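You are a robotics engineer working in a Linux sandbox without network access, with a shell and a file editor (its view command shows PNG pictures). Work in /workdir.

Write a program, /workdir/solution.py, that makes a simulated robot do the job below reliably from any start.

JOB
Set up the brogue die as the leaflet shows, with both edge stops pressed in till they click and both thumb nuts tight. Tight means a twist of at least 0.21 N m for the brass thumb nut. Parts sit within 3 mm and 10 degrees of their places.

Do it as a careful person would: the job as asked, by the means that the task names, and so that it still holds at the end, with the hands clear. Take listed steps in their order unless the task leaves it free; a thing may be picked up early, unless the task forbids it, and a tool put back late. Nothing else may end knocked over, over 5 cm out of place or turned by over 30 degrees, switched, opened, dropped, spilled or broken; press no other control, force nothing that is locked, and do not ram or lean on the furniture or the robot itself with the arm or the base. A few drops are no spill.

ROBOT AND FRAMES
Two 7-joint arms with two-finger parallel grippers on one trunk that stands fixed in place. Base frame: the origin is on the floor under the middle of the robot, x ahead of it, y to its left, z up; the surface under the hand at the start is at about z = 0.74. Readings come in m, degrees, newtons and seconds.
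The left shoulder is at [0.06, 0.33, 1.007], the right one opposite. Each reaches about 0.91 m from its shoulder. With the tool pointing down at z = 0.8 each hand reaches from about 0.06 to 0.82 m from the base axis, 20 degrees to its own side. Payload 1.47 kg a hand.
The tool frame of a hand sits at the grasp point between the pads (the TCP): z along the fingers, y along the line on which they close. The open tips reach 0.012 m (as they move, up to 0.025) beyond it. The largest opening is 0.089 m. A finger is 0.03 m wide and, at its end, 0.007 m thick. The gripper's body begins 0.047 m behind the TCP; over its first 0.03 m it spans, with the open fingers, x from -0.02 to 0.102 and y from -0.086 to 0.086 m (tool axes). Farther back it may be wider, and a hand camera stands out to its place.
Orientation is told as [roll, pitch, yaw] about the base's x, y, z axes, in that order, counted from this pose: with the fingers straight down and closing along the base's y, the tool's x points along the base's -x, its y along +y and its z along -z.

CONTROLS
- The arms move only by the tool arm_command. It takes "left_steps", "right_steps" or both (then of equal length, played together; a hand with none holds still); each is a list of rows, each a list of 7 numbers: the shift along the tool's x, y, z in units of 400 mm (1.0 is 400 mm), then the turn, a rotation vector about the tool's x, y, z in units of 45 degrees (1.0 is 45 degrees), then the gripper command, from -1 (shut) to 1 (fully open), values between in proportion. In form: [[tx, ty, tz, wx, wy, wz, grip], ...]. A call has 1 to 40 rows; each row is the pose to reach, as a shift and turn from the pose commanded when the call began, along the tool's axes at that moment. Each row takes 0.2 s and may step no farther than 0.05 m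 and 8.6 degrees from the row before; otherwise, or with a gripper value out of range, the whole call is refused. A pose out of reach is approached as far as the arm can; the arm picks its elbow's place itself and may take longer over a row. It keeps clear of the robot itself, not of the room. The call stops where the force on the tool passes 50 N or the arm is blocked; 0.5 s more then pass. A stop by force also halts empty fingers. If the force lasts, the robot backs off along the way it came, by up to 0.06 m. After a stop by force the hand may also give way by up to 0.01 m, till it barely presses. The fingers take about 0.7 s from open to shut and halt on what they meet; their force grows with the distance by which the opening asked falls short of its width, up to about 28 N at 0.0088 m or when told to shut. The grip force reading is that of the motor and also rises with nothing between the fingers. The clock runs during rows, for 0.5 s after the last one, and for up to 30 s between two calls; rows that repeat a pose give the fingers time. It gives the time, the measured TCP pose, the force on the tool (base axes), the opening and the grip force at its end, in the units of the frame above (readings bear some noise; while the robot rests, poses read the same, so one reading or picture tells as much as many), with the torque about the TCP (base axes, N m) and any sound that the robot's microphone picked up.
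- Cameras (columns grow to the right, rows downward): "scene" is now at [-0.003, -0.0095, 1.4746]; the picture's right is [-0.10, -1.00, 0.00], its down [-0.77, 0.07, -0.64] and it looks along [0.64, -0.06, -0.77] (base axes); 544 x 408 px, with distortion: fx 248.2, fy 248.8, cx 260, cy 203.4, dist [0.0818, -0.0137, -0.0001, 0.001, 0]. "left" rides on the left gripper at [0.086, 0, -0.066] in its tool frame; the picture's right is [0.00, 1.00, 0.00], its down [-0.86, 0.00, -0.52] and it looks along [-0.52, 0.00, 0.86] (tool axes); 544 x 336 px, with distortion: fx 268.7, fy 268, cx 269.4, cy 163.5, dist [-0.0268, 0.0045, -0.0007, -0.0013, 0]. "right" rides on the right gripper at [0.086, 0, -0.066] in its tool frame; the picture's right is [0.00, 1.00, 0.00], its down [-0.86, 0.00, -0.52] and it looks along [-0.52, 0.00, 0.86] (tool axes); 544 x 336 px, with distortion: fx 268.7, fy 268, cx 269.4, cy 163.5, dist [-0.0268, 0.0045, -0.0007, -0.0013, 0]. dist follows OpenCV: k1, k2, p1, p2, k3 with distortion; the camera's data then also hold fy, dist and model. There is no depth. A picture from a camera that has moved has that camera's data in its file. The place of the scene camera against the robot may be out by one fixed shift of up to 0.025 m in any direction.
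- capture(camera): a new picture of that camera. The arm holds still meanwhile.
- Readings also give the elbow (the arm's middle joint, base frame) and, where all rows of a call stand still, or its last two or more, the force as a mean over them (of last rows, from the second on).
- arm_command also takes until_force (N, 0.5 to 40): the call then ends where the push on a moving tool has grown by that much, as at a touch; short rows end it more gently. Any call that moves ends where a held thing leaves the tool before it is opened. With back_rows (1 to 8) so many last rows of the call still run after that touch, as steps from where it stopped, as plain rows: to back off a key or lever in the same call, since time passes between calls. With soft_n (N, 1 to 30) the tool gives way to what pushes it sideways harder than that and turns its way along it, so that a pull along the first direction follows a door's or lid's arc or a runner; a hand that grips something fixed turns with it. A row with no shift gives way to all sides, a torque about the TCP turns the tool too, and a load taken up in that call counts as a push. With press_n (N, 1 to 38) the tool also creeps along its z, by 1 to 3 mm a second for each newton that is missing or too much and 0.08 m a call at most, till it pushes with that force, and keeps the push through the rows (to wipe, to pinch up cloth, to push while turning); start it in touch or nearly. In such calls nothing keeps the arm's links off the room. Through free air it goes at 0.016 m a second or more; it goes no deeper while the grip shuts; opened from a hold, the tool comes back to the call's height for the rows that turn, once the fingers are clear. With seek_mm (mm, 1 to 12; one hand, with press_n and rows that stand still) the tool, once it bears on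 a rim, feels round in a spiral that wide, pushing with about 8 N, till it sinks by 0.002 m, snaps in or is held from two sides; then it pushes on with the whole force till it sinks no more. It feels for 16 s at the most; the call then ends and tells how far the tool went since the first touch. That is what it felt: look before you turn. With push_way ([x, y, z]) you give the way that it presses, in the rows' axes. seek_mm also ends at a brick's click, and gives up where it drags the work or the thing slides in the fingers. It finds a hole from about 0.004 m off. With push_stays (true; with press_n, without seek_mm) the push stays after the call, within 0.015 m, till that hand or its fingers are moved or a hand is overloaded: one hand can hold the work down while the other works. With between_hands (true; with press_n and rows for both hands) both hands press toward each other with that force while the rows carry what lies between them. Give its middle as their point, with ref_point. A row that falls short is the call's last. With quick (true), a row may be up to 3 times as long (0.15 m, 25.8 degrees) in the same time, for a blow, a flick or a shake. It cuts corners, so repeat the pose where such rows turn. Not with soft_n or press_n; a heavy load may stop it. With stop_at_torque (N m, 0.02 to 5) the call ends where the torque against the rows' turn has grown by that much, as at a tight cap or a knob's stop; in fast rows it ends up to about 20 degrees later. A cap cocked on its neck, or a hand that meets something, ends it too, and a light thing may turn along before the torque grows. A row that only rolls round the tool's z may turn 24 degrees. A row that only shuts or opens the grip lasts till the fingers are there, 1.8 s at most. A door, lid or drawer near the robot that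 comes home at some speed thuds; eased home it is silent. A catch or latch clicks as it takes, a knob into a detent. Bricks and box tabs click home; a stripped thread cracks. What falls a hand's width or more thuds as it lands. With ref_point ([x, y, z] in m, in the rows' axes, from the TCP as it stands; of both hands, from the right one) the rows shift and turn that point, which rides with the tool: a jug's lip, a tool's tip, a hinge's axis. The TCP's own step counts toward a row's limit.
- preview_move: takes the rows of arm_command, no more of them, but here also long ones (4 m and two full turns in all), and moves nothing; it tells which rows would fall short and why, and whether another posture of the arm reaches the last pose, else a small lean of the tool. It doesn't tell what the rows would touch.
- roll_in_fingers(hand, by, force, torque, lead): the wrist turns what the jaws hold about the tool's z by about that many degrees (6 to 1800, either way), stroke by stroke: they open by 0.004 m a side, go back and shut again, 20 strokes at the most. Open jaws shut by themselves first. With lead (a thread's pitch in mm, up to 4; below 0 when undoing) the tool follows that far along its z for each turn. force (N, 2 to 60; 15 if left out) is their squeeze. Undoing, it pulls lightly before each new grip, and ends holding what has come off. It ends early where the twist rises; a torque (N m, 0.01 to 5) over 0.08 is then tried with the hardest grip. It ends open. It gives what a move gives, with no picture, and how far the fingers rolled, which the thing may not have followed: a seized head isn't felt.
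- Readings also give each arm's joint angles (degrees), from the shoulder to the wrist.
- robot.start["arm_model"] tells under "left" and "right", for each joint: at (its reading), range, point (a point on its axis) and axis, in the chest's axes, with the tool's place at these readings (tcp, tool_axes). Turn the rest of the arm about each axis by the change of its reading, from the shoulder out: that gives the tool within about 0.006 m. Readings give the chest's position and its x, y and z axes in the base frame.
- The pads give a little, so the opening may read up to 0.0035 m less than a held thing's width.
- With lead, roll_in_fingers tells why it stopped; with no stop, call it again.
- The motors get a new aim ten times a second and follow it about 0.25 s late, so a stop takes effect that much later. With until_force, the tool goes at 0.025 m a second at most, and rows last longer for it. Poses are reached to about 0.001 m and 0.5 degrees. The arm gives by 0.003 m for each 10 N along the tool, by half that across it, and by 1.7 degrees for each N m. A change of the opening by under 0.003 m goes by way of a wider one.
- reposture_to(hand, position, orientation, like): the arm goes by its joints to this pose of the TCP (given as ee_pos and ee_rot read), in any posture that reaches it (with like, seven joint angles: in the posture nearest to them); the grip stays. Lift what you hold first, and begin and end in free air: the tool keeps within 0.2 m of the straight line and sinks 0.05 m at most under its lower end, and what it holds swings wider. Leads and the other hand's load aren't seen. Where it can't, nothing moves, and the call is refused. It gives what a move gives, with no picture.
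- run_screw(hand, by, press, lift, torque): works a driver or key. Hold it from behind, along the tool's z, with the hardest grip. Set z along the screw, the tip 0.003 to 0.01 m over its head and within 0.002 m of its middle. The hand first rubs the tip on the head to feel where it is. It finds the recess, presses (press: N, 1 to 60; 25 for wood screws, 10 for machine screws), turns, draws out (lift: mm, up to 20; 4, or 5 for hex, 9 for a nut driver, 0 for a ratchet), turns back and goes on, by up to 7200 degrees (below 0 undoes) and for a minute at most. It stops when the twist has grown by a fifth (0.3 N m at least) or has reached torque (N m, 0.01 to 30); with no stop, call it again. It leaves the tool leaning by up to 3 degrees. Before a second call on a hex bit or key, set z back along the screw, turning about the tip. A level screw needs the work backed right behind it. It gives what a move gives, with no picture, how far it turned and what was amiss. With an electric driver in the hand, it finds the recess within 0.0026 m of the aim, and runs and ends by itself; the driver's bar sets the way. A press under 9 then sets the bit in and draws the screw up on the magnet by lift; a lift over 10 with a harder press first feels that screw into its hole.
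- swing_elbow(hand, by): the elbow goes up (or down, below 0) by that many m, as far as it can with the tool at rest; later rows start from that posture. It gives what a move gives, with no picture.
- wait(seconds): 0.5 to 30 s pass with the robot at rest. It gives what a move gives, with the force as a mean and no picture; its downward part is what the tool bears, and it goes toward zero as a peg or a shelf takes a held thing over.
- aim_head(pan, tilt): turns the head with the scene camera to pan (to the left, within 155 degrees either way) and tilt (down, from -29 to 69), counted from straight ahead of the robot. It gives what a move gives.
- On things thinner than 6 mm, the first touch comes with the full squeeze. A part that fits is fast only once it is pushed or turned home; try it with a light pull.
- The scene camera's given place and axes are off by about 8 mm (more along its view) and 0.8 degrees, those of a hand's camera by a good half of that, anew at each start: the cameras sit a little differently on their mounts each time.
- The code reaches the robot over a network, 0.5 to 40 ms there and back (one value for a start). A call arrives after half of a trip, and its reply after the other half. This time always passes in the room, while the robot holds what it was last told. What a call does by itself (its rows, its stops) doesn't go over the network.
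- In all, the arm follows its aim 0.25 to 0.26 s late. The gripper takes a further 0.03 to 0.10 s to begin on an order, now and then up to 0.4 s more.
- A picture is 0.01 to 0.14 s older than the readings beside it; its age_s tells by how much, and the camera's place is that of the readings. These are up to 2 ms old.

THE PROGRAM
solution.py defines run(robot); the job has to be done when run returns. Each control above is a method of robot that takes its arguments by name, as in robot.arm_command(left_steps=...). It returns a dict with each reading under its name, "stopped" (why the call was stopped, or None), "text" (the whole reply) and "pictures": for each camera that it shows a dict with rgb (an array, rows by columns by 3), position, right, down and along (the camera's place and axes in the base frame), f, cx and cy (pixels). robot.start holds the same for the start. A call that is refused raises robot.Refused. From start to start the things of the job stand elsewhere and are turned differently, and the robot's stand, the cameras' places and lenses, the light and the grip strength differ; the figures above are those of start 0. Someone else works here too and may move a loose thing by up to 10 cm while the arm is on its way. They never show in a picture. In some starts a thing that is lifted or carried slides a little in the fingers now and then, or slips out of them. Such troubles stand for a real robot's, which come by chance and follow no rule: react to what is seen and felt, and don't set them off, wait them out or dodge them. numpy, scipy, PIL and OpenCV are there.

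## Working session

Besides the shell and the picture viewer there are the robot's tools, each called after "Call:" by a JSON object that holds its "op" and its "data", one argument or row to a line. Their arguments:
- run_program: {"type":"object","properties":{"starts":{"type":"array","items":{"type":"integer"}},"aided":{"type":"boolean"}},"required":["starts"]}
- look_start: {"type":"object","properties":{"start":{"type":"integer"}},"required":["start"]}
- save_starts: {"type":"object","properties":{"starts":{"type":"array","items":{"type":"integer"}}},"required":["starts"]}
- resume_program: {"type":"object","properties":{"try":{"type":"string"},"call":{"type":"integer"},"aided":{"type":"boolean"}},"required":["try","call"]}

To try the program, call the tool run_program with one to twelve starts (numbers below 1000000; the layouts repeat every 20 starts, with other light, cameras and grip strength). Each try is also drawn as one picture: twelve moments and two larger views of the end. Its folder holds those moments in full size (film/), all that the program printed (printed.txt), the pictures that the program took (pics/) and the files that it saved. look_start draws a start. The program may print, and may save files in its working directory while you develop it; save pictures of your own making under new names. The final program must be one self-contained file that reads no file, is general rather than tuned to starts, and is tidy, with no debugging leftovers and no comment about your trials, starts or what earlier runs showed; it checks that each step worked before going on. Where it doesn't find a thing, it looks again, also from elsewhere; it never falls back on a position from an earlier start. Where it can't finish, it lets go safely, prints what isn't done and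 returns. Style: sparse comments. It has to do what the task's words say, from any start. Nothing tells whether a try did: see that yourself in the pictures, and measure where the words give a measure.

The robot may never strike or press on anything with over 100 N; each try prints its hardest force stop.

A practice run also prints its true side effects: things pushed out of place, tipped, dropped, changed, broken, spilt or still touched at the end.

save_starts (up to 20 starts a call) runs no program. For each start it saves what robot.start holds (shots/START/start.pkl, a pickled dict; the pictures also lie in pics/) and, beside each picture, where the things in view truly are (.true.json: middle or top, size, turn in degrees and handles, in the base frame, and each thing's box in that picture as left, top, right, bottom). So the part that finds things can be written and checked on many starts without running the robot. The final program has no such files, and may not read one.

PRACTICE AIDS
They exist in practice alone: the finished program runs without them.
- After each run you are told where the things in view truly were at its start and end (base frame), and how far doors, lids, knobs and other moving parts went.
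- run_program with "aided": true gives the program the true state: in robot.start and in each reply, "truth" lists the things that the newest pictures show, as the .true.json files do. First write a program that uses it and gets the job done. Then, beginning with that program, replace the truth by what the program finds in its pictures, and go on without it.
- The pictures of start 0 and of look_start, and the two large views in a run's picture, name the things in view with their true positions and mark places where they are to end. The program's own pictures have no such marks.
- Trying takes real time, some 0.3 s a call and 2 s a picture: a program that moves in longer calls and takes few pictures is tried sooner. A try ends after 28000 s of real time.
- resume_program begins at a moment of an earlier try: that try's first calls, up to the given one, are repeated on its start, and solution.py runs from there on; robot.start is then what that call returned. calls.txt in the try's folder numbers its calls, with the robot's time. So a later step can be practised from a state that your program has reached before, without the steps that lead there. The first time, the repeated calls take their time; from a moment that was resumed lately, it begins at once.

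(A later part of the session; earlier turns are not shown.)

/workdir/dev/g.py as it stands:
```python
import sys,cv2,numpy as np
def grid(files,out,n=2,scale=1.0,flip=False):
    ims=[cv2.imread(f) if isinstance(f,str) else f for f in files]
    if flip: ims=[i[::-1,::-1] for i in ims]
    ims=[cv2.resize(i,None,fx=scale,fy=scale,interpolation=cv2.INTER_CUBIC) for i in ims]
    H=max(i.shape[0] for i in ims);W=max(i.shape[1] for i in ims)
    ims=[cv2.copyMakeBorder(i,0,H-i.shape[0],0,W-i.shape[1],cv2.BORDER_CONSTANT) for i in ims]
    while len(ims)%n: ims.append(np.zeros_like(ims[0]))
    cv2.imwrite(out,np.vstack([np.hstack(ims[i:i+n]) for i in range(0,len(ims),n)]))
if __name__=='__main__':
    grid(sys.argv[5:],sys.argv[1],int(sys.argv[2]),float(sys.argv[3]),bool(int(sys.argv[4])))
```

```bash
cd /workdir; ls runs; cut -c1-200 runs/008*/printed.txt
```

```text
002_start1
003_start0
004_start0
005_start0
006_start0
007_start0
008_start0
['stopped', 'text', 'time_s', 'left_ee_pos', 'left_ee_rot', 'left_wrist_force', 'left_ft_torque', 'left_grip_width', 'left_grip_force', 'left_joint angles', 'left_elbow', 'right_ee_pos', 'right_ee_rot
    1 r 6 t431 p 681.2,-257.2,888.6 e 1.0,0.1,1.1 F -0.1,-0.3,0.7 Tz -0.02 w25.7/26.0  
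    2 r 1 t432 p 680.9,-256.8,851.9 e 0.7,0.5,-0.6 F -0.3,-0.7,-0.5 Tz 0.02 w25.7/26.0  
    pic 001 pre
    4 r 8 t434 p 679.6,-256.8,817.3 e -0.6,0.5,-0.2 F 0.5,0.8,0.3 Tz 0.03 w25.7/26.0 {'until_force': 5} 
    5 r 2 t435 p 679.6,-257.0,817.2 e -0.6,0.3,-0.3 F -0.2,-0.1,-1.0 Tz -0.02 w12.8/0.0  
    6 r 6 t437 p 679.2,-257.1,842.2 e -1.0,0.2,-0.3 F 0.8,-0.9,0.2 Tz 0.01 w12.8/0.0  
    7 r 3 t438 p 679.7,-257.5,892.0 e -0.5,-0.2,-0.5 F 0.3,-0.5,0.0 Tz 0.0 w12.8/0.0  
    8 r 7 t441 p 672.6,36.1,889.9 e 0.6,-0.5,0.4 F 0.1,0.0,-0.4 Tz 0.01 w12.8/0.0  
    9 r 4 t442 p 672.0,36.0,842.0 e -0.0,-0.6,-0.5 F 0.0,-0.1,0.0 Tz 0.03 w12.8/0.0  
    pic 002 hover
    11 r 2 t443 p 671.9,36.4,839.1 e -0.1,-0.2,0.1 F -0.6,-0.5,0.3 Tz 0.03 w12.8/0.0  
    12 r 2 t444 p 672.2,36.3,834.8 e 0.2,-0.3,-0.7 F -0.6,-0.7,0.6 Tz -0.02 w12.8/0.0  
    13 r 2 t445 p 672.2,36.0,832.0 e 0.2,-0.6,0.0 F -0.4,-0.3,0.5 Tz 0.04 w12.8/0.0  
    14 r 2 t446 p 672.4,36.1,829.1 e 0.4,-0.5,0.6 F -0.7,-0.2,1.7 Tz 0.0 w12.8/0.0  
    15 r 2 t447 p 671.9,35.9,827.8 e -0.1,-0.7,2.8 F -2.2,-1.6,5.5 Tz -0.01 w12.8/0.0  ['heard: snap']
    pic 003 in
    17 r 3 t448 p 671.8,35.7,827.8 e -0.1,-0.2,-1.5 F 1.9,1.5,-1.4 Tz -0.04 w12.8/0.0  
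    18 r 1 t449 p 671.8,35.7,827.8 e -0.1,-0.2,-3.0 F 3.8,3.9,-4.5 Tz 0.07 w12.8/0.0  
    19 r 2 t450 p 671.8,35.7,827.7 e -0.1,-0.2,-3.1 F -0.1,0.5,0.3 Tz 0.0 w21.3/22.0  
    20 r 3 t452 p 671.5,36.0,879.0 e -0.5,-0.6,-0.5 F 0.5,0.2,-0.2 Tz 0.01 w21.3/22.0  
    pic 004 done
    22 r 8 t455 p 680.7,-319.5,888.3 e 0.4,1.8,0.8 F 0.1,0.1,1.3 Tz 0.02 w25.7/26.0  
    23 r 1 t456 p 680.6,-321.4,853.1 e 0.3,-0.1,0.6 F 0.9,-0.2,-0.6 Tz 0.02 w25.7/26.0  
    pic 005 pre
    25 r 8 t458 p 680.8,-321.6,817.0 e 0.5,-0.3,-0.5 F 0.4,-0.8,0.2 Tz -0.01 w25.7/26.0 {'until_force': 5} 
    26 r 2 t460 p 680.8,-321.5,817.2 e 0.5,-0.2,-0.3 F 0.2,-1.0,0.1 Tz 0.0 w12.8/0.0  
    27 r 6 t461 p 679.9,-321.5,842.6 e -0.4,-0.2,0.1 F 0.5,0.1,-0.3 Tz -0.01 w12.8/0.0  
    28 r 3 t462 p 680.3,-322.2,892.6 e 0.0,-0.9,0.1 F -0.6,1.0,0.3 Tz 0.01 w12.8/0.0  
    29 r 6 t464 p 671.9,-94.7,888.3 e -0.2,0.7,-1.2 F -0.6,0.0,0.3 Tz -0.03 w12.8/0.0  
    30 r 4 t466 p 670.8,-94.4,842.0 e -1.3,1.0,-0.5 F 1.1,0.0,0.0 Tz -0.01 w12.8/0.0  
    pic 006 hover
    32 r 8 t468 p 672.8,-96.0,827.9 e 0.7,-0.6,6.4 F -0.2,-1.8,8.9 Tz -0.04 w12.8/0.0 {'until_force': 30} ['heard: snap']
    pic 007 in
    34 r 1 t469 p 672.8,-96.0,827.9 e 0.0,0.0,-1.5 F -0.6,-1.2,7.7 Tz 0.0 w12.8/0.0  
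    35 r 1 t470 p 672.8,-96.0,827.9 e 0.0,0.0,-3.0 F 0.1,-2.8,5.2 Tz -0.03 w12.8/0.0  
    36 r 2 t471 p 672.8,-96.0,827.9 e 0.0,0.0,-3.0 F 0.0,0.0,0.2 Tz 0.01 w21.7/22.0  
    37 r 3 t472 p 671.4,-95.2,873.3 e -0.7,0.2,-6.2 F 0.0,0.5,0.4 Tz 0.01 w21.7/22.0  
    pic 008 done
    39 r 7 t474 p 481.2,-295.8,882.5 e 0.3,0.6,-0.4 F 0.2,-0.1,-0.4 Tz -0.02 w35.5/36.0  
    40 r 2 t475 p 480.9,-296.6,828.0 e 0.0,-0.2,0.1 F 0.4,0.2,0.2 Tz 0.0 w35.5/36.0  
    pic 009 pre
    42 r 8 t478 p 481.3,-296.7,792.5 e 0.4,-0.3,-0.4 F 0.5,-0.1,-0.5 Tz 0.02 w35.5/36.0 {'until_force': 5} 
    43 r 2 t479 p 481.3,-296.7,792.4 e 0.4,-0.3,-0.5 F -0.6,-1.4,-0.3 Tz 0.01 w20.5/0.0  
    44 r 5 t480 p 480.7,-297.3,893.0 e -0.2,-0.9,0.1 F -0.6,0.0,0.6 Tz -0.03 w20.5/0.0  
    45 r 10 t484 p 632.8,86.9,890.8 e -1.0,1.3,-0.1 F -0.3,0.6,-0.2 Tz 0.02 w20.5/0.0  
    46 r 2 t485 p 633.5,85.8,867.9 e -0.3,0.2,-1.0 F -0.1,0.4,-0.3 Tz -0.01 w20.5/0.0  
    pic 010 hover
    48 r 8 t488 p 633.6,85.9,837.6 e -0.2,0.3,-0.3 F 1.2,-0.2,0.8 Tz -0.01 w20.5/0.0 {'until_force': 8} 
    49 r 2 t489 p 633.5,85.9,837.4 e -0.3,0.3,-0.5 F -0.1,0.0,-0.4 Tz -0.02 w26.7/27.0  
    50 r 3 t490 p 632.8,84.8,884.7 e -1.0,-0.8,-1.2 F -0.5,-0.1,-0.3 Tz 0.01 w26.7/27.0  
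    pic 011 done
    52 r 10 t493 p 726.8,-352.8,884.4 e -0.1,1.6,1.5 F 0.6,-0.2,1.4 Tz -0.03 w35.5/36.0  
    53 r 2 t494 p 726.7,-354.3,829.2 e -0.2,0.1,1.3 F -0.1,-0.3,0.6 Tz 0.0 w35.5/36.0  
    pic 012 pre
    55 r 8 t496 p 728.0,-354.1,793.4 e 1.1,0.3,0.5 F -0.4,0.0,0.0 Tz 0.02 w35.5/36.0 {'until_force': 5} 
    56 r 2 t497 p 728.0,-354.1,793.4 e 1.1,0.3,0.5 F 0.1,0.5,-0.4 Tz 0.0 w20.8/0.0  
    57 r 5 t499 p 727.3,-354.3,893.2 e 0.4,0.1,0.3 F -0.4,-0.3,-0.4 Tz 0.0 w20.8/0.0  
    58 r 6 t501 p 634.1,-145.3,890.6 e 0.2,-0.9,-0.3 F -0.3,0.4,0.6 Tz -0.01 w20.8/0.0  
    59 r 2 t502 p 634.6,-144.6,868.5 e 0.7,-0.2,-0.4 F 0.1,-0.6,-0.7 Tz -0.01 w20.8/0.0  
    pic 013 hover
    61 r 8 t504 p 634.4,-144.2,851.5 e 0.5,0.2,13.6 F 0.0,-0.6,1.1 Tz 0.0 w20.8/0.0 {'until_force': 8} ['stopped in row 7 (right hand): touch']
    62 r 2 t505 p 634.4,-144.2,851.4 e 0.0,0.0,-0.1 F 0.6,-0.4,-0.1 Tz 0.01 w26.8/27.0  
    63 r 2 t506 p 633.2,-144.6,885.0 e -0.7,-0.2,-0.9 F 0.3,-0.4,0.2 Tz -0.01 w26.8/27.0  
    pic 014 done
    65 r 12 t509 p 513.2,-29.8,883.2 e -0.6,-0.3,0.2 F -0.2,-0.4,1.2 Tz -0.02 w74.5/75.0  
    66 r 2 t510 p 514.0,-28.8,818.6 e 0.2,0.7,0.6 F 0.5,-0.8,1.0 Tz 0.02 w74.5/75.0  
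    pic 015 pre
    68 r 8 t512 p 513.5,-29.3,783.0 e -0.3,0.2,-0.0 F 0.0,-0.1,0.2 Tz 0.0 w74.5/75.0 {'until_force': 5} 
    69 r 2 t514 p 513.1,-29.5,783.1 e -0.7,-0.0,0.1 F -1.1,-0.5,0.6 Tz 0.03 w56.0/0.0  
    pic 016 grasp
    71 r 5 t516 p 512.8,-29.4,872.3 e -1.0,0.1,-0.7 F 0.7,0.2,-3.4 Tz -0.04 w56.0/0.0  
    72 r 3 t517 p 513.0,-29.3,872.5 e -0.8,0.2,-0.5 F -0.4,-0.3,-2.3 Tz 0.02 w56.0/0.0  
    73 r 5 t518 p 632.4,-29.3,859.8 e -1.4,0.1,-1.2 F -0.3,-0.5,-3.0 Tz -0.01 w56.0/0.0  
    74 r 4 t520 p 633.5,-29.7,847.9 e -0.3,-0.3,-1.1 F -0.3,-0.1,-2.9 Tz 0.01 w56.0/0.0  
    pic 017 hover
    76 r 10 t522 p 634.4,-29.5,822.9 e 0.6,-0.1,2.9 F 0.4,-0.8,2.9 Tz -0.04 w56.0/0.0 {'until_force': 8} 
    pic 018 in
    78 r 1 t523 p 634.4,-29.4,822.9 e 0.6,-0.0,2.9 F 0.8,-1.0,2.2 Tz -0.1 w56.0/0.0 {'until_force': 12} 
    79 r 2 t525 p 634.4,-29.4,822.9 e 0.6,-0.0,2.9 F 0.6,-0.1,0.1 Tz -0.04 w65.5/66.0  
    80 r 4 t526 p 633.1,-29.8,886.5 e -0.7,-0.4,0.5 F -0.1,0.2,0.2 Tz 0.02 w65.5/66.0  
    pic 019 done
    82 r 12 t530 p 572.6,-29.0,866.3 e -1.2,0.4,-0.1 F 0.0,-0.9,0.3 Tz -0.01 w65.5/66.0  
    pic 020 top
```

```bash
cd /workdir; ls; ls src dev runs; cat src/a_head.py src/b_view.py
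```

```text
dev
pics
runs
shots
solution.py
src
start0
dev:
ba.py
base.py
build.sh
corr0.npy
g.py
kin.py
lay.py
prof.py
r_a.png
r_b.png
s_a.png
t.py
u.py
v.png
v2.png

runs:
002_start1
003_start0
004_start0
005_start0
006_start0
007_start0
008_start0

src:
a_head.py
b_view.py
c_arm.py
x1.py
x2.py
x3.py
z_dbg.py
"""Sets up the brogue die as its leaflet shows: punches, edge stops, springs, stripper plate, thumb nuts."""
from itertools import permutations

import cv2
import numpy as np
from scipy.optimize import least_squares
from scipy.spatial.transform import Rotation

MM = 1e-3
UP = np.array([0.0, 0.0, 1.0])
OPEN = 0.089
BENCH_Z = 0.74

# The kit in mm, from the middle of the die's top face; x points away from the robot.
SMALL_HOLES = [(x, y) for x in (13, -13) for y in (-44, 0, 44)]
LARGE_HOLES = [(0, y) for y in (-66, -22, 22, 66)]
DIAMOND_HOLES = [(0, -88), (0, 88)]
STOP_HOLES = [(37, -66), (37, 66)]
STUDS = [(0, -115), (0, 115)]
DIE_PATTERN = np.array([(*p, 0, r) for holes, r in ((SMALL_HOLES, 4.6), (LARGE_HOLES, 6.1), (STOP_HOLES, 4.0))
                        for p in holes]) * MM
PLATE_PATTERN = np.array([(*p, 0, r) for holes, r in ((SMALL_HOLES, 3.5), (LARGE_HOLES, 5.3), (DIAMOND_HOLES, 5.6),
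                                                      (STUDS, 5.3)) for p in holes]) * MM


class Failed(Exception):
    """A step that could not be done."""


def unit(v):
    return np.asarray(v, float) / np.linalg.norm(v)


def turn(axis, degrees):
    return Rotation.from_rotvec(unit(axis) * degrees, degrees=True).as_matrix()


def wrap(degrees, period=360):
    return (degrees + period / 2) % period - period / 2


def bearing(v):
    return np.degrees(np.arctan2(v[1], v[0]))


def tool(heading, lean=0.0):
    """Tool axes with the camera towards `heading` and the fingers leaning that way from straight down."""
    return turn(UP, heading) @ turn([0, 1, 0], -lean) @ np.diag([1.0, -1.0, -1.0])


class Frame:
    """A level frame."""

    def __init__(self, origin, yaw):
        self.origin, self.yaw = np.array(origin, float), float(yaw)
        self.axes = turn(UP, yaw)

    def world(self, points):
        return self.origin + np.asarray(points) @ self.axes.T

    def local(self, points):
        return (np.asarray(points) - self.origin) @ self.axes

    def at(self, x, y, z=0.0):
        return self.world(np.array([x, y, z]) * MM)


class View:
    """A picture with its camera; `mount` is the camera's shift and turn from its given place."""

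    def __init__(self, picture, mount=np.zeros(6)):
        self.rgb = np.asarray(picture["rgb"])
        u, _, v = np.linalg.svd(np.array([picture[k] for k in ("right", "down", "along")], float).T)
        self.given = np.array(picture["position"], float), u @ v
        self.matrix = np.array([[picture["f"], 0, picture["cx"]],
                                [0, picture.get("fy", picture["f"]), picture["cy"]], [0, 0, 1.0]])
        self.dist = np.array(picture.get("dist", np.zeros(5)), float)
        self.remount(mount)

    def remount(self, mount):
        position, axes = self.given
        self.position = position + axes @ mount[:3]
        self.axes = axes @ Rotation.from_rotvec(mount[3:]).as_matrix()
        return self

    def pixels(self, points):
        q = (np.asarray(points, float) - self.position) @ self.axes
        depth = np.maximum(q[..., 2], 1e-3)
        x, y = np.clip(q[..., 0] / depth, -1.7, 1.7), np.clip(q[..., 1] / depth, -1.3, 1.3)
        k1, k2, p1, p2, k3 = self.dist
        r = x * x + y * y
        gain = 1 + r * (k1 + r * (k2 + r * k3))
        x, y = x * gain + 2 * p1 * x * y + p2 * (r + 2 * x * x), y * gain + p1 * (r + 2 * y * y) + 2 * p2 * x * y
        return np.stack([x, y], -1) * np.diag(self.matrix)[:2] + self.matrix[:2, 2]

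    def rays(self, pixels):
        flat = cv2.undistortPoints(np.asarray(pixels, float).reshape(-1, 1, 2), self.matrix, self.dist)[:, 0]
        return np.c_[flat, np.ones(len(flat))] @ self.axes.T

    def on_level(self, pixels, z):
        rays = self.rays(pixels)
        return self.position + rays * (z - self.position[2]) / np.minimum(rays[:, 2:], -1e-3)

    def sees(self, points, margin=3):
        pixels = self.pixels(points)
        return np.all((pixels > margin) & (pixels < np.array(self.rgb.shape[1::-1]) - 1 - margin), -1)

    def sample(self, points, image=None):
        """Colours (or values of `image`) at a two-dimensional array of points."""
        image = self.rgb.astype(np.float32) if image is None else image
        return cv2.remap(image, self.pixels(points).astype(np.float32), None, cv2.INTER_CUBIC)


def is_blue(rgb):
    rgb = np.asarray(rgb, float)
    return (rgb[..., 2] > 1.5 * rgb[..., 0] + 8) & (rgb[..., 2] > 1.2 * rgb[..., 1])


def find_pattern(view, pattern, z, blue):
    """Rough frame of the hole pattern in a level face that is blue, or is not."""
    grey = view.rgb.max(2).astype(np.float32)
    middle = view.on_level(view.matrix[:2, 2], z)[0]
    steps = np.arange(-400, 400) * MM
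    grid = middle + np.stack(np.meshgrid(steps, steps, [0.0], indexing="ij"), -1)[:, :, 0]
    top = cv2.GaussianBlur(view.sample(grid, grey), (0, 0), 0.8)
    face = cv2.morphologyEx(top, cv2.MORPH_CLOSE, cv2.getStructuringElement(cv2.MORPH_ELLIPSE, (19, 19)))
    dark = (top < 0.72 * face) & (face > 30) & view.sees(grid)
    _, _, stats, centres = cv2.connectedComponentsWithStats(dark.astype(np.uint8))
    keep = (stats[:, 4] > 15) & (stats[:, 4] < 220) & (stats[:, 4] > 0.45 * stats[:, 2] * stats[:, 3])
    spots = middle + np.c_[centres[keep][:, ::-1] - 400, np.zeros(keep.sum())] * MM
    if len(spots) < 7:
        return None
    around = np.array([turn(UP, a)[:, 0] * 9 * MM for a in range(0, 360, 45)])
    spots = spots[is_blue(np.median(view.sample(spots[:, None] + around), 1)) == blue]
    best, best_score = None, 6.0
    for a, b in permutations(spots, 2):
        if abs(np.linalg.norm(b - a) - 44 * MM) > 3 * MM:
            continue
        for y in (-44, 0, 44):
            frame = Frame((a + b) / 2 - unit(b - a) * y * MM, bearing(b - a) - 90)
            gaps = np.linalg.norm(frame.world(pattern[:, :3])[:, None] - spots, axis=2).min(1)
            score = np.maximum(0, 1 - (gaps / (5 * MM)) ** 2).sum() + 0.01 * frame.axes[0, 0]
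            if score > best_score:
                best, best_score = frame, score
    return best


def hole_centre(view, grey, centre, radius, reach):
    """The middle of the level round hole near `centre`, from its rim; None where it is not seen whole."""
    angles = np.linspace(0, 2 * np.pi, 32, endpoint=False)
    spokes = np.c_[np.cos(angles), np.sin(angles), np.zeros(32)]
    design = np.c_[spokes[:, :2], np.ones(32)]
    for span in (min(reach + MM, radius - 0.5 * MM), 1.5 * MM):
        radii = np.arange(radius - span, radius + span, 0.1 * MM)
        points = centre + spokes[:, None] * radii[None, :, None]
        if not view.sees(points).all():
            return None
        profile = view.sample(points, grey)
        rise = np.gradient(cv2.GaussianBlur(profile, (15, 1), 2.5), axis=1)
        rim, good = radii[rise.argmax(1)], rise.max(1) > 0.25 * np.median(rise.max(1))
        for _ in range(4):
            if good.sum() < 20:
                return None
            fit = np.linalg.lstsq(design[good], rim[good], rcond=None)[0]
            miss = np.abs(design @ fit - rim)
            good &= miss < max(0.3 * MM, 2.5 * np.median(miss))
        centre = centre + [fit[0], fit[1], 0]
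    clear = np.median(profile[:, 0]) < 0.8 * np.median(profile[:, -1])
    if clear and (miss < 0.5 * MM).sum() >= 24 and abs(fit[2] - radius) < 0.7 * MM:
        return centre
    return None


def measure_holes(view, frame, pattern, reach=1.5 * MM):
    """Pattern points that are seen as open holes, and their pixels."""
    grey = view.rgb.max(2).astype(np.float32)
    found = [(hole[:3], hole_centre(view, grey, frame.world(hole[:3]), hole[3], reach)) for hole in pattern]
    found = [(point, view.pixels(centre)) for point, centre in found if centre is not None]
    return np.array([p for p, _ in found]).reshape(-1, 3), np.array([q for _, q in found]).reshape(-1, 2)


def refit(view, frame, pattern, reach=2 * MM, least=4):
    """The frame, shifted and turned at its height to fit the holes that this view shows."""
    for span in (reach, MM):
        points, pixels = measure_holes(view, frame, pattern, span)
        if len(points) < least:
            return None
        seen = view.on_level(pixels, frame.origin[2])

        def moved(v):
            return Frame(frame.origin + [v[0] * MM, v[1] * MM, 0], frame.yaw + v[2])

        fit = least_squares(lambda v: np.r_[((moved(v).world(points) - seen)[:, :2] / MM).ravel(), 0.3 * v[2]],
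                            np.zeros(3), loss="soft_l1", f_scale=0.2)
        frame = moved(fit.x)
    return frame


def solve_mount(views, frames, patterns):
    """The camera's mount error, and the frames of the patterns that it saw from several poses."""
    mount, count = np.zeros(6), len(frames)

    def unpack(v):
        shifts = v[6:6 + 4 * count].reshape(-1, 4)
        return (np.r_[v[:3] * MM, np.radians(v[3:6])],
                [Frame(f.origin + s[:3] * MM, f.yaw + s[3]) for f, s in zip(frames, shifts)],
                v[6 + 4 * count:].reshape(-1, 3))

    def misses(v, sightings):
        mount, placed, jitter = unpack(v)
        parts = [v[:3] / 40, v[3:6] / 8, v[6:6 + 4 * count] / 1000, jitter.ravel() / 2]
        for i, k, points, pixels in sightings:
            parts.append((views[i].remount(mount).pixels(placed[k].world(points) + jitter[i] * MM) - pixels).ravel())
        return np.concatenate(parts)

    v, placed = np.zeros(6 + 4 * count + 3 * len(views)), frames
    for rough in (True, False, False):
        sightings = []
        for i, view in enumerate(views):
            for k, (pattern, blue) in enumerate(patterns):
                guess = placed[k]
                if rough:
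                    guess = find_pattern(view, pattern, guess.origin[2], blue)
                    if guess is None or np.linalg.norm(guess.origin - placed[k].origin) > 18 * MM:
                        continue
                    guess = Frame(guess.origin, placed[k].yaw + wrap(guess.yaw - placed[k].yaw, 180))
                points, pixels = measure_holes(view.remount(mount), guess, pattern, 2 * MM if rough else MM)
                if len(points) >= 3:
                    sightings.append((i, k, points, pixels))
        if len({s[0] for s in sightings}) < 3:
            return None
        fit = least_squares(misses, v, args=(sightings,), loss="soft_l1", f_scale=0.25)
        v = fit.x
        mount, placed, jitter = unpack(v)
    dbg("mount", np.round(v[:6], 2), [(np.round(f.origin * 1e3, 2), round(f.yaw, 2)) for f in placed], "med", round(np.median(np.abs(fit.fun)), 3), [(s[0], s[1], len(s[2])) for s in sightings], "jit", np.round(jitter, 2).tolist())
    return (mount, placed) if np.median(np.abs(fit.fun)) < 0.4 else None
```

```bash
cd /workdir; cat src/c_arm.py src/z_dbg.py; cat dev/build.sh dev/u.py
```

```text
class Arm:
    """One arm, moved in the base frame. `aim` is the pose last commanded, from which rows count."""

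    def __init__(self, robot, side):
        self.robot, self.side, self.reading = robot, side, robot.start
        self.sign = 1 if side == "left" else -1
        chest = np.array(robot.start["chest axes"]).T
        self.shoulder = robot.start["chest position"] + chest @ robot.start["arm_model"][side]["point"][0]
        self.mount = np.zeros(6)
        self.die = None
        self.opening = OPEN
        self.aim = self.pose

    @property
    def pose(self):
        angles = Rotation.from_euler("xyz", self.reading[self.side + "_ee_rot"], degrees=True)
        return np.array(self.reading[self.side + "_ee_pos"]), angles.as_matrix() @ np.diag([-1.0, 1.0, -1.0])

    @property
    def width(self):
        return self.reading[self.side + "_grip_width"]

    @property
    def force(self):
        return np.array(self.reading[self.side + "_wrist_force"])

    def stretch(self, position, axes):
        """Distance from the shoulder to the wrist's middle at this pose."""
        offset = position - 0.247 * axes[:, 2] - self.shoulder
        along = offset @ axes[:, 2]
        return np.hypot(along, np.linalg.norm(offset - along * axes[:, 2]) - 0.076)

    def reaches(self, position, axes):
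        return self.stretch(position, axes) < 0.636

    def play(self, poses, **options):
        """Runs the poses as rows; False if the arm was stopped or fell short."""
        for first in range(0, len(poses), 40):
            (origin, axes), rows = self.aim, []
            for position, turned in poses[first:first + 40]:
                spin = Rotation.from_matrix(axes.T @ turned).as_rotvec(degrees=True)
                rows.append(np.r_[(position - origin) @ axes / 0.4, spin / 45, 2 * self.opening / OPEN - 1].tolist())
            self.reading = self.robot.arm_command(**{self.side + "_steps": rows}, **options)
            self.aim = position, turned
            trace(self, len(rows), options)
            slip = Rotation.from_matrix(turned.T @ self.pose[1]).magnitude()
            if self.reading["stopped"] or np.linalg.norm(self.pose[0] - position) > 6 * MM or slip > np.radians(3):
                self.aim = self.pose
                return False
        return True

    def rows(self, waypoints, step=0.045):
        poses, (position, axes) = [], self.aim
        for goal, turned in waypoints:
            spin = Rotation.from_matrix(axes.T @ turned).as_rotvec()
            count = int(max(np.linalg.norm(goal - position) / step, np.degrees(np.linalg.norm(spin)) / 8)) + 1
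            poses += [(position + (goal - position) * k / count, axes @ Rotation.from_rotvec(spin * k / count).as_matrix())
                      for k in range(1, count + 1)]
            position, axes = goal, turned
        return poses

    def move(self, position, axes=None, step=0.045, **options):
        axes = self.aim[1] if axes is None else axes
        return self.play(self.rows([(np.asarray(position, float), axes)], step), **options)

    def shift(self, by, **options):
        return self.move(self.aim[0] + by, **options)

    def settle(self, position, axes, tolerance=0.25 * MM):
        """Comes down onto a pose in short rows, which the arm follows closely, until it reads that pose."""
        for _ in range(4):
            rows = self.rows([(position + 6 * MM * UP, axes)])
            self.play(rows + [rows[-1], (position + 3 * MM * UP, axes), (position, axes)])
            miss = np.linalg.norm((self.pose[0] - position)[:2])
            if miss < tolerance and Rotation.from_matrix(axes.T @ self.pose[1]).magnitude() < np.radians(0.4):
                break
            self.aim = self.pose
        return miss < 3 * MM

    def grip(self, opening):
        self.opening = opening
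        self.play([self.aim] * 2)
        return self.width

    def reposture(self, position, axes):
        angles = Rotation.from_matrix(axes @ np.diag([-1.0, 1.0, -1.0])).as_euler("xyz", degrees=True)
        self.reading = self.robot.reposture_to(hand=self.side, position=list(map(float, position)),
                                               orientation=angles.tolist(), like=[0, 5, 0, 110, 0, 70, 0])
        self.aim = self.pose

    def look(self, name=""):
        picture = self.robot.capture(camera=self.side)["pictures"][self.side]
        keep(self, name, picture)
        return View(picture, self.mount)


import pickle, time
_n = [0]
_calls = [0]
_robot = [None]
def dbg(*a):
    print("  #", *a)
def _f(v, k=1): return ",".join("%.1f" % (x * k) for x in v)
def trace(arm, n, options):
    r, s = arm.reading, arm.side
    extra = [l.replace("the force on the tool changed by as much as was asked; the commanded pose now lies on the row's line, as far along as the tool got", "touch") for l in r["text"].split("\n") if not l.startswith(("left_", "right_", "time_s", "chest", "head", "left joints allow", "right joints allow"))]
    print("   ", _calls[0], s[0], n, "t%.0f" % r["time_s"], "p", _f(arm.pose[0], 1e3), "e", _f(arm.pose[0] - arm.aim[0], 1e3),
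          "F", _f(r[s + "_wrist_force"]), "Tz", r[s + "_ft_torque"][2], "w%.1f/%.1f" % (arm.width * 1e3, arm.opening * 1e3), options or "", extra or "")
def keep(arm, name, picture):
    _n[0] += 1
    print("    pic %03d" % _n[0], name)
    d = dict(picture=picture, side=arm.side, mount=arm.mount, pose=arm.pose, width=arm.width, die=arm.die and (arm.die.origin, arm.die.yaw),
             poses={a.side: (a.pose, a.width, a.die and (a.die.origin, a.die.yaw)) for a in _arms})
    d["picture"] = dict(picture, rgb=cv2.imencode(".png", picture["rgb"])[1])
    pickle.dump(d, open("v%03d_%s.pkl" % (_n[0], name), "wb"))
_arms = []
class Counted:
    def __init__(s, r): s._r = r; s.start = r.start; s.Refused = r.Refused
    def __getattr__(s, k):
        f = getattr(s._r, k)
        def g(**kw):
            r = f(**kw); _calls[0] += 1
            return r
        return g
cd /workdir/src; cat a_head.py b_view.py c_arm.py z_dbg.py "$@" > ../solution.py
import pickle,numpy as np,cv2,sys
sys.path.insert(0,'/workdir/dev')
from g import grid
from base import rot
def load(f):
    r=pickle.load(open(f,'rb')); c=list(r['pictures'])[0]; p=r['pictures'][c]
    return r,c,p
def bgr(f): return np.ascontiguousarray(load(f)[2]['rgb'][...,::-1])
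from scipy.spatial.transform import Rotation as Rot
from scipy.optimize import least_squares
class Cam:
    def __init__(s,p,corr=np.zeros(6)):
        s.p=p; s.rgb=p['rgb']
        R=np.array([p['right'],p['down'],p['along']],float).T
        u,_,v=np.linalg.svd(R); s.R0=u@v; s.t0=np.array(p['position'],float)
        s.K=np.array([[p['f'],0,p['cx']],[0,p['fy'],p['cy']],[0,0,1.]]); s.d=np.array(p['dist'],float)
        s.set(corr)
    def set(s,c):
        s.R=s.R0@Rot.from_rotvec(c[3:6]).as_matrix(); s.t=s.t0+s.R0@c[:3]; return s
    def proj(s,P):
        P=np.asarray(P,float); q=(P-s.t)@s.R; x=q[...,0]/q[...,2]; y=q[...,1]/q[...,2]
        k1,k2,p1,p2,k3=s.d; r=x*x+y*y; f=1+r*(k1+r*(k2+r*k3))
        return np.stack([s.K[0,0]*(x*f+2*p1*x*y+p2*(r+2*x*x))+s.K[0,2], s.K[1,1]*(y*f+p1*(r+2*y*y)+2*p2*x*y)+s.K[1,2]],-1)
    def ray(s,uv):
        n=cv2.undistortPoints(np.asarray(uv,float).reshape(-1,1,2),s.K,s.d).reshape(-1,2)
        return np.c_[n,np.ones(len(n))]@s.R.T
    def hit(s,uv,z):
        d=s.ray(uv); return s.t+d*((z-s.t[2])/d[:,2:3])
    def ortho(s,x0,x1,y0,y1,z,res=0.0005):
        X,Y=np.meshgrid(np.arange(x1,x0,-res),np.arange(y1,y0,-res),indexing='ij')
        uv=s.proj(np.stack([X,Y,np.full_like(X,z)],-1)).astype(np.float32)
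        return cv2.remap(s.rgb,uv[...,0],uv[...,1],cv2.INTER_CUBIC),X,Y
import glob
def V(run,n):
    f=glob.glob(f'/workdir/runs/{run}*/v{n:03d}_*.pkl')[0]; d=pickle.load(open(f,'rb')); d['picture']['rgb']=cv2.imdecode(d['picture']['rgb'],1); d['name']=f.split('/')[-1][:-4]; return d
def show(run,ns,out='/workdir/dev/v.png',n=3,scale=1.0,crop=None,flip=False):
    ims=[]
    for k in ns:
        d=V(run,k); im=d['picture']['rgb'][...,::-1]
        if crop: im=im[crop[1]:crop[3],crop[0]:crop[2]]
        if flip: im=im[::-1,::-1]
        im=cv2.resize(im,None,fx=scale,fy=scale,interpolation=cv2.INTER_CUBIC); cv2.putText(im,d['name'],(3,14),0,.5,(0,255,255)); ims.append(im)
    grid(ims,out,n)
```

```bash
cd /workdir; cat src/x1.py src/x2.py src/x3.py; nproc; free -g
```

```text
def calibrate(arm):
    arm.move([0.50, arm.sign * 0.02 - 0.04, 1.0], tool(0, 25))
    view = arm.look("survey")
    die = find_pattern(view, DIE_PATTERN, BENCH_Z + 36 * MM, False)
    plate = find_pattern(view, PLATE_PATTERN, BENCH_Z + 32 * MM, True)
    dbg(die and (die.origin, die.yaw), plate and (plate.origin, plate.yaw))
    views = [view]
    own = bearing(die.origin - arm.shoulder)
    for x, y, z, heading, lean in ((-30, 0, 90, die.yaw, 40), (-40, 10, 85, own - arm.sign * 35, 35), (-110, 0, 80, own - arm.sign * 80, 10), (-130, 30, 85, own, 10), (-110, 30, 80, own + arm.sign * 75, 15),
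                                   (-110, 40, 85, own + arm.sign * 140, 0), (-100, 30, 100, die.yaw + arm.sign * 179, -5)):
        arm.move(die.at(x, arm.sign * y, z), tool(heading, lean))
        arm.play([arm.aim])
        views.append(arm.look("cal"))
    arm.mount, (arm.die, arm.plate) = solve_mount(views, [die, plate], [(DIE_PATTERN, False), (PLATE_PATTERN, True)])
    arm.move(arm.aim[0] + 0.08 * UP, tool(arm.sign * 60))
    arm.move([0.45, arm.sign * 0.33, 1.0], tool(0))

def pinch(point, axes, inset):
    """TCP at which the fingers' lowest corner is `inset` below the point's level."""
    return None

def run(robot):
    robot = Counted(robot)
    L, R = Arm(robot, "left"), Arm(robot, "right"); _arms.extend([L, R])
    for a in (L, R):
        a.move([0.48, a.sign * 0.33, 1.05])
        a.reposture([0.45, a.sign * 0.33, 1.03], tool(0))
    calibrate(R); calibrate(L)
    D = L.die
    rack = dict(s=[(-95, 230), (-40, 186), (-95, 318), (-40, 274), (15, 230), (15, 274)], l=[(-95, 274), (-40, 230), (15, 186), (15, 318)], d=[(-95, 186), (-40, 318)])
    spot = D.at(-110, 60, 60)
    R.move(R.die.at(-110, -20, 130), tool(-90, -30)) if False else None
    jobs = [("s", rack["s"][i], SMALL_HOLES[i]) for i in range(6)] + [("l", rack["l"][i], LARGE_HOLES[i]) for i in range(4)] + [("d", rack["d"][i], DIAMOND_HOLES[i]) for i in range(2)]
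    errs = [(0, 0), (0.7, 0), (0, 0.7), (1.4, 0), (0, 1.4), (0, 0), (0, 0), (0.7, 0), (0, 1.0), (0, 0), (0, 0), (0, 0)]
    for (kind, src, dst), err in zip(jobs, errs):
        lean = 30
        low = 39.5 if kind == "d" else 24
        dia = dict(s=8.5, l=11.5, d=5.5)[kind]
        def tcp(foot, heading):
            A = tool(heading, lean)
            fwd = turn(UP, heading)[:, 0]
            corner = foot + (low - 1.5) * MM * UP - 2 * MM * fwd
            return corner + A @ np.array([15, 0, -24.5]) * MM, A
        print("PUNCH", kind, src, dst, err)
        p, A = tcp(D.at(*src, -22), D.yaw)
        L.opening = (dia + 10) * MM
        L.move(p + 60 * MM * UP, A)
        L.settle(p + 30 * MM * UP, A)
        L.look("pre")
        L.move(p, step=5 * MM, until_force=5)
        L.grip(0)
        L.look("grasp")
        L.move(p + 75 * MM * UP, step=0.02)
        h = D.yaw + (-45 if kind == "d" else 0)
        q, A = tcp(D.at(dst[0] + err[0], dst[1] + err[1], 0), h)
        L.move(q + 55 * MM * UP, A)
        L.look("carried")
        L.settle(q + 3 * MM * UP, A)
        v = L.look("hover")
        f = refit(v, D, DIE_PATTERN, least=2)
        dbg("local", f and np.round((f.at(*dst) - D.at(*dst)) * 1e3, 2))
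        ok = L.move(q - 9 * MM * UP, step=3 * MM, until_force=3)
        if not ok and L.pose[0][2] > q[2] - 3 * MM:
            L.look("miss")
            L.move(q + 5 * MM * UP, A)
            q, A = tcp(D.at(*dst), h)
            L.settle(q + 3 * MM * UP, A)
            L.move(q - 9 * MM * UP, step=3 * MM, until_force=3)
        if kind == "s": L.move(q - 18 * MM * UP, step=3 * MM, until_force=3)
        L.grip((dia + 3.5) * MM)
        L.move(q + 30 * MM * UP, A, step=0.01)
        L.look("done")
        L.move(q + 60 * MM * UP, A)
    L.move([0.45, 0.33, 1.0], tool(0))
    R.move(R.die.at(-60, 0, 80), tool(179.0, 25)) if False else None
def setup(robot):
    robot = Counted(robot)
    robot.start.setdefault("arm_model", {"left": {"point": [[0.06, 0.33, 0]]}, "right": {"point": [[0.06, -0.33, 0]]}})
    L, R = Arm(robot, "left"), Arm(robot, "right"); _arms.extend([L, R])
    R.mount = np.r_[np.array([1.11, 1.42, -6.38]) * MM, np.radians([0.37, 0.58, 0.28])]; R.die = Frame(np.array([633.84, -29.38, 776.42]) * MM, 0.04)
    L.mount = np.r_[np.array([0.63, 2.13, -1.79]) * MM, np.radians([-0.53, -0.06, 0.46])]; L.die = Frame(np.array([636.1, -30.63, 776.43]) * MM, -0.03)
    return robot, L, R
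def tcp(foot, heading, lean, low, ext=24.5):
    A = tool(heading, lean)
    if lean == 0: return foot + (low + ext) * MM * UP, A
    corner = foot + (low - 1.5) * MM * UP - 2 * MM * turn(UP, heading)[:, 0]
    return corner + A @ np.array([15, 0, -ext]) * MM, A
def run(robot):
    print(list(robot.start))
    robot, L, R = setup(robot)
    D = R.die
    for src, dst in (((45, -228), STOP_HOLES[1]), ((45, -292), STOP_HOLES[0])):
        p, A = tcp(D.at(*src, -22), 0, 25, 36)
        R.opening = 26 * MM
        R.move(p + 70 * MM * UP, A); R.move(p + 35 * MM * UP, A)
        R.look("pre")
        R.move(p, step=5 * MM, until_force=5)
        R.grip(0)
        R.move(p + 25 * MM * UP, step=5 * MM)
        R.move(p + 75 * MM * UP, step=0.02)
        q, A = tcp(D.at(*dst, 0), 0, 25, 36)
        R.move(q + 50 * MM * UP, A)
        R.move(q + 3 * MM * UP, A, step=0.012)
        R.look("hover")
        for f in (6, 6, 6, 6, 6) if dst[1] > 0 else (30,):
            R.move(q - 18 * MM * UP, step=3 * MM, until_force=f) if f > 6 else R.shift(-3.5 * MM * UP, step=2 * MM)
        R.look("in")
        R.move(R.pose[0] + 1.5 * MM * UP, step=2 * MM)
        R.shift(1.5 * MM * UP, step=2 * MM)
        R.grip(22 * MM)
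        R.move(q + 40 * MM * UP, A, step=0.02)
        R.look("done")
    for src, dst in (((0.482, -0.297, 0.754), STUDS[1]), ((0.728, -0.355, 0.754), STUDS[0])):
        p, A = tcp(np.array(src) + [-0.0011, 0.0006, 0.0004], 0, 0, 14)
        R.opening = 36 * MM
        R.move(p + 90 * MM * UP, A); R.move(p + 35 * MM * UP, A)
        R.look("pre")
        R.move(p, step=5 * MM, until_force=5)
        R.grip(0)
        R.move(p + 100 * MM * UP, step=0.02)
        q, A = tcp(D.at(*dst, 51), 0, 0, 14)
        R.move(q + 25 * MM * UP, A)
        R.move(q + 3 * MM * UP, A, step=0.012)
        R.look("hover")
        R.move(q - 28 * MM * UP, step=4 * MM, until_force=8)
        R.grip(27 * MM)
        R.move(q + 20 * MM * UP, A, step=0.02)
        R.look("done")
    p, A = tcp(D.at(-120, 0, -12), 90, 0, -3, 21.6)
    R.opening = 75 * MM
    R.move(p + 100 * MM * UP, A); R.move(p + 35 * MM * UP, A)
    R.look("pre")
    R.move(p, step=5 * MM, until_force=5)
    R.grip(0)
    R.look("grasp")
    R.move(p + 90 * MM * UP, step=0.02); R.play([R.aim] * 3)
    q, A = tcp(D.at(0, 0, 51), 90, 0, -3, 21.6)
    R.move(q + 15 * MM * UP, A, step=0.03)
    R.move(q + 3 * MM * UP, A, step=0.004)
    R.look("hover")
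    R.move(q - 26 * MM * UP, step=3 * MM, until_force=8)
    R.look("in")
    R.move(q - 26 * MM * UP, step=3 * MM, until_force=12)
    R.grip(66 * MM)
    R.move(q + 40 * MM * UP, A, step=0.02)
    R.look("done")
    R.move(D.at(-60, 0, 90), tool(0, 35)); R.look("top")
2
               total        used        free      shared  buff/cache   available
Mem:               3           0           3           0           0           3
Swap:              0           0           0
```

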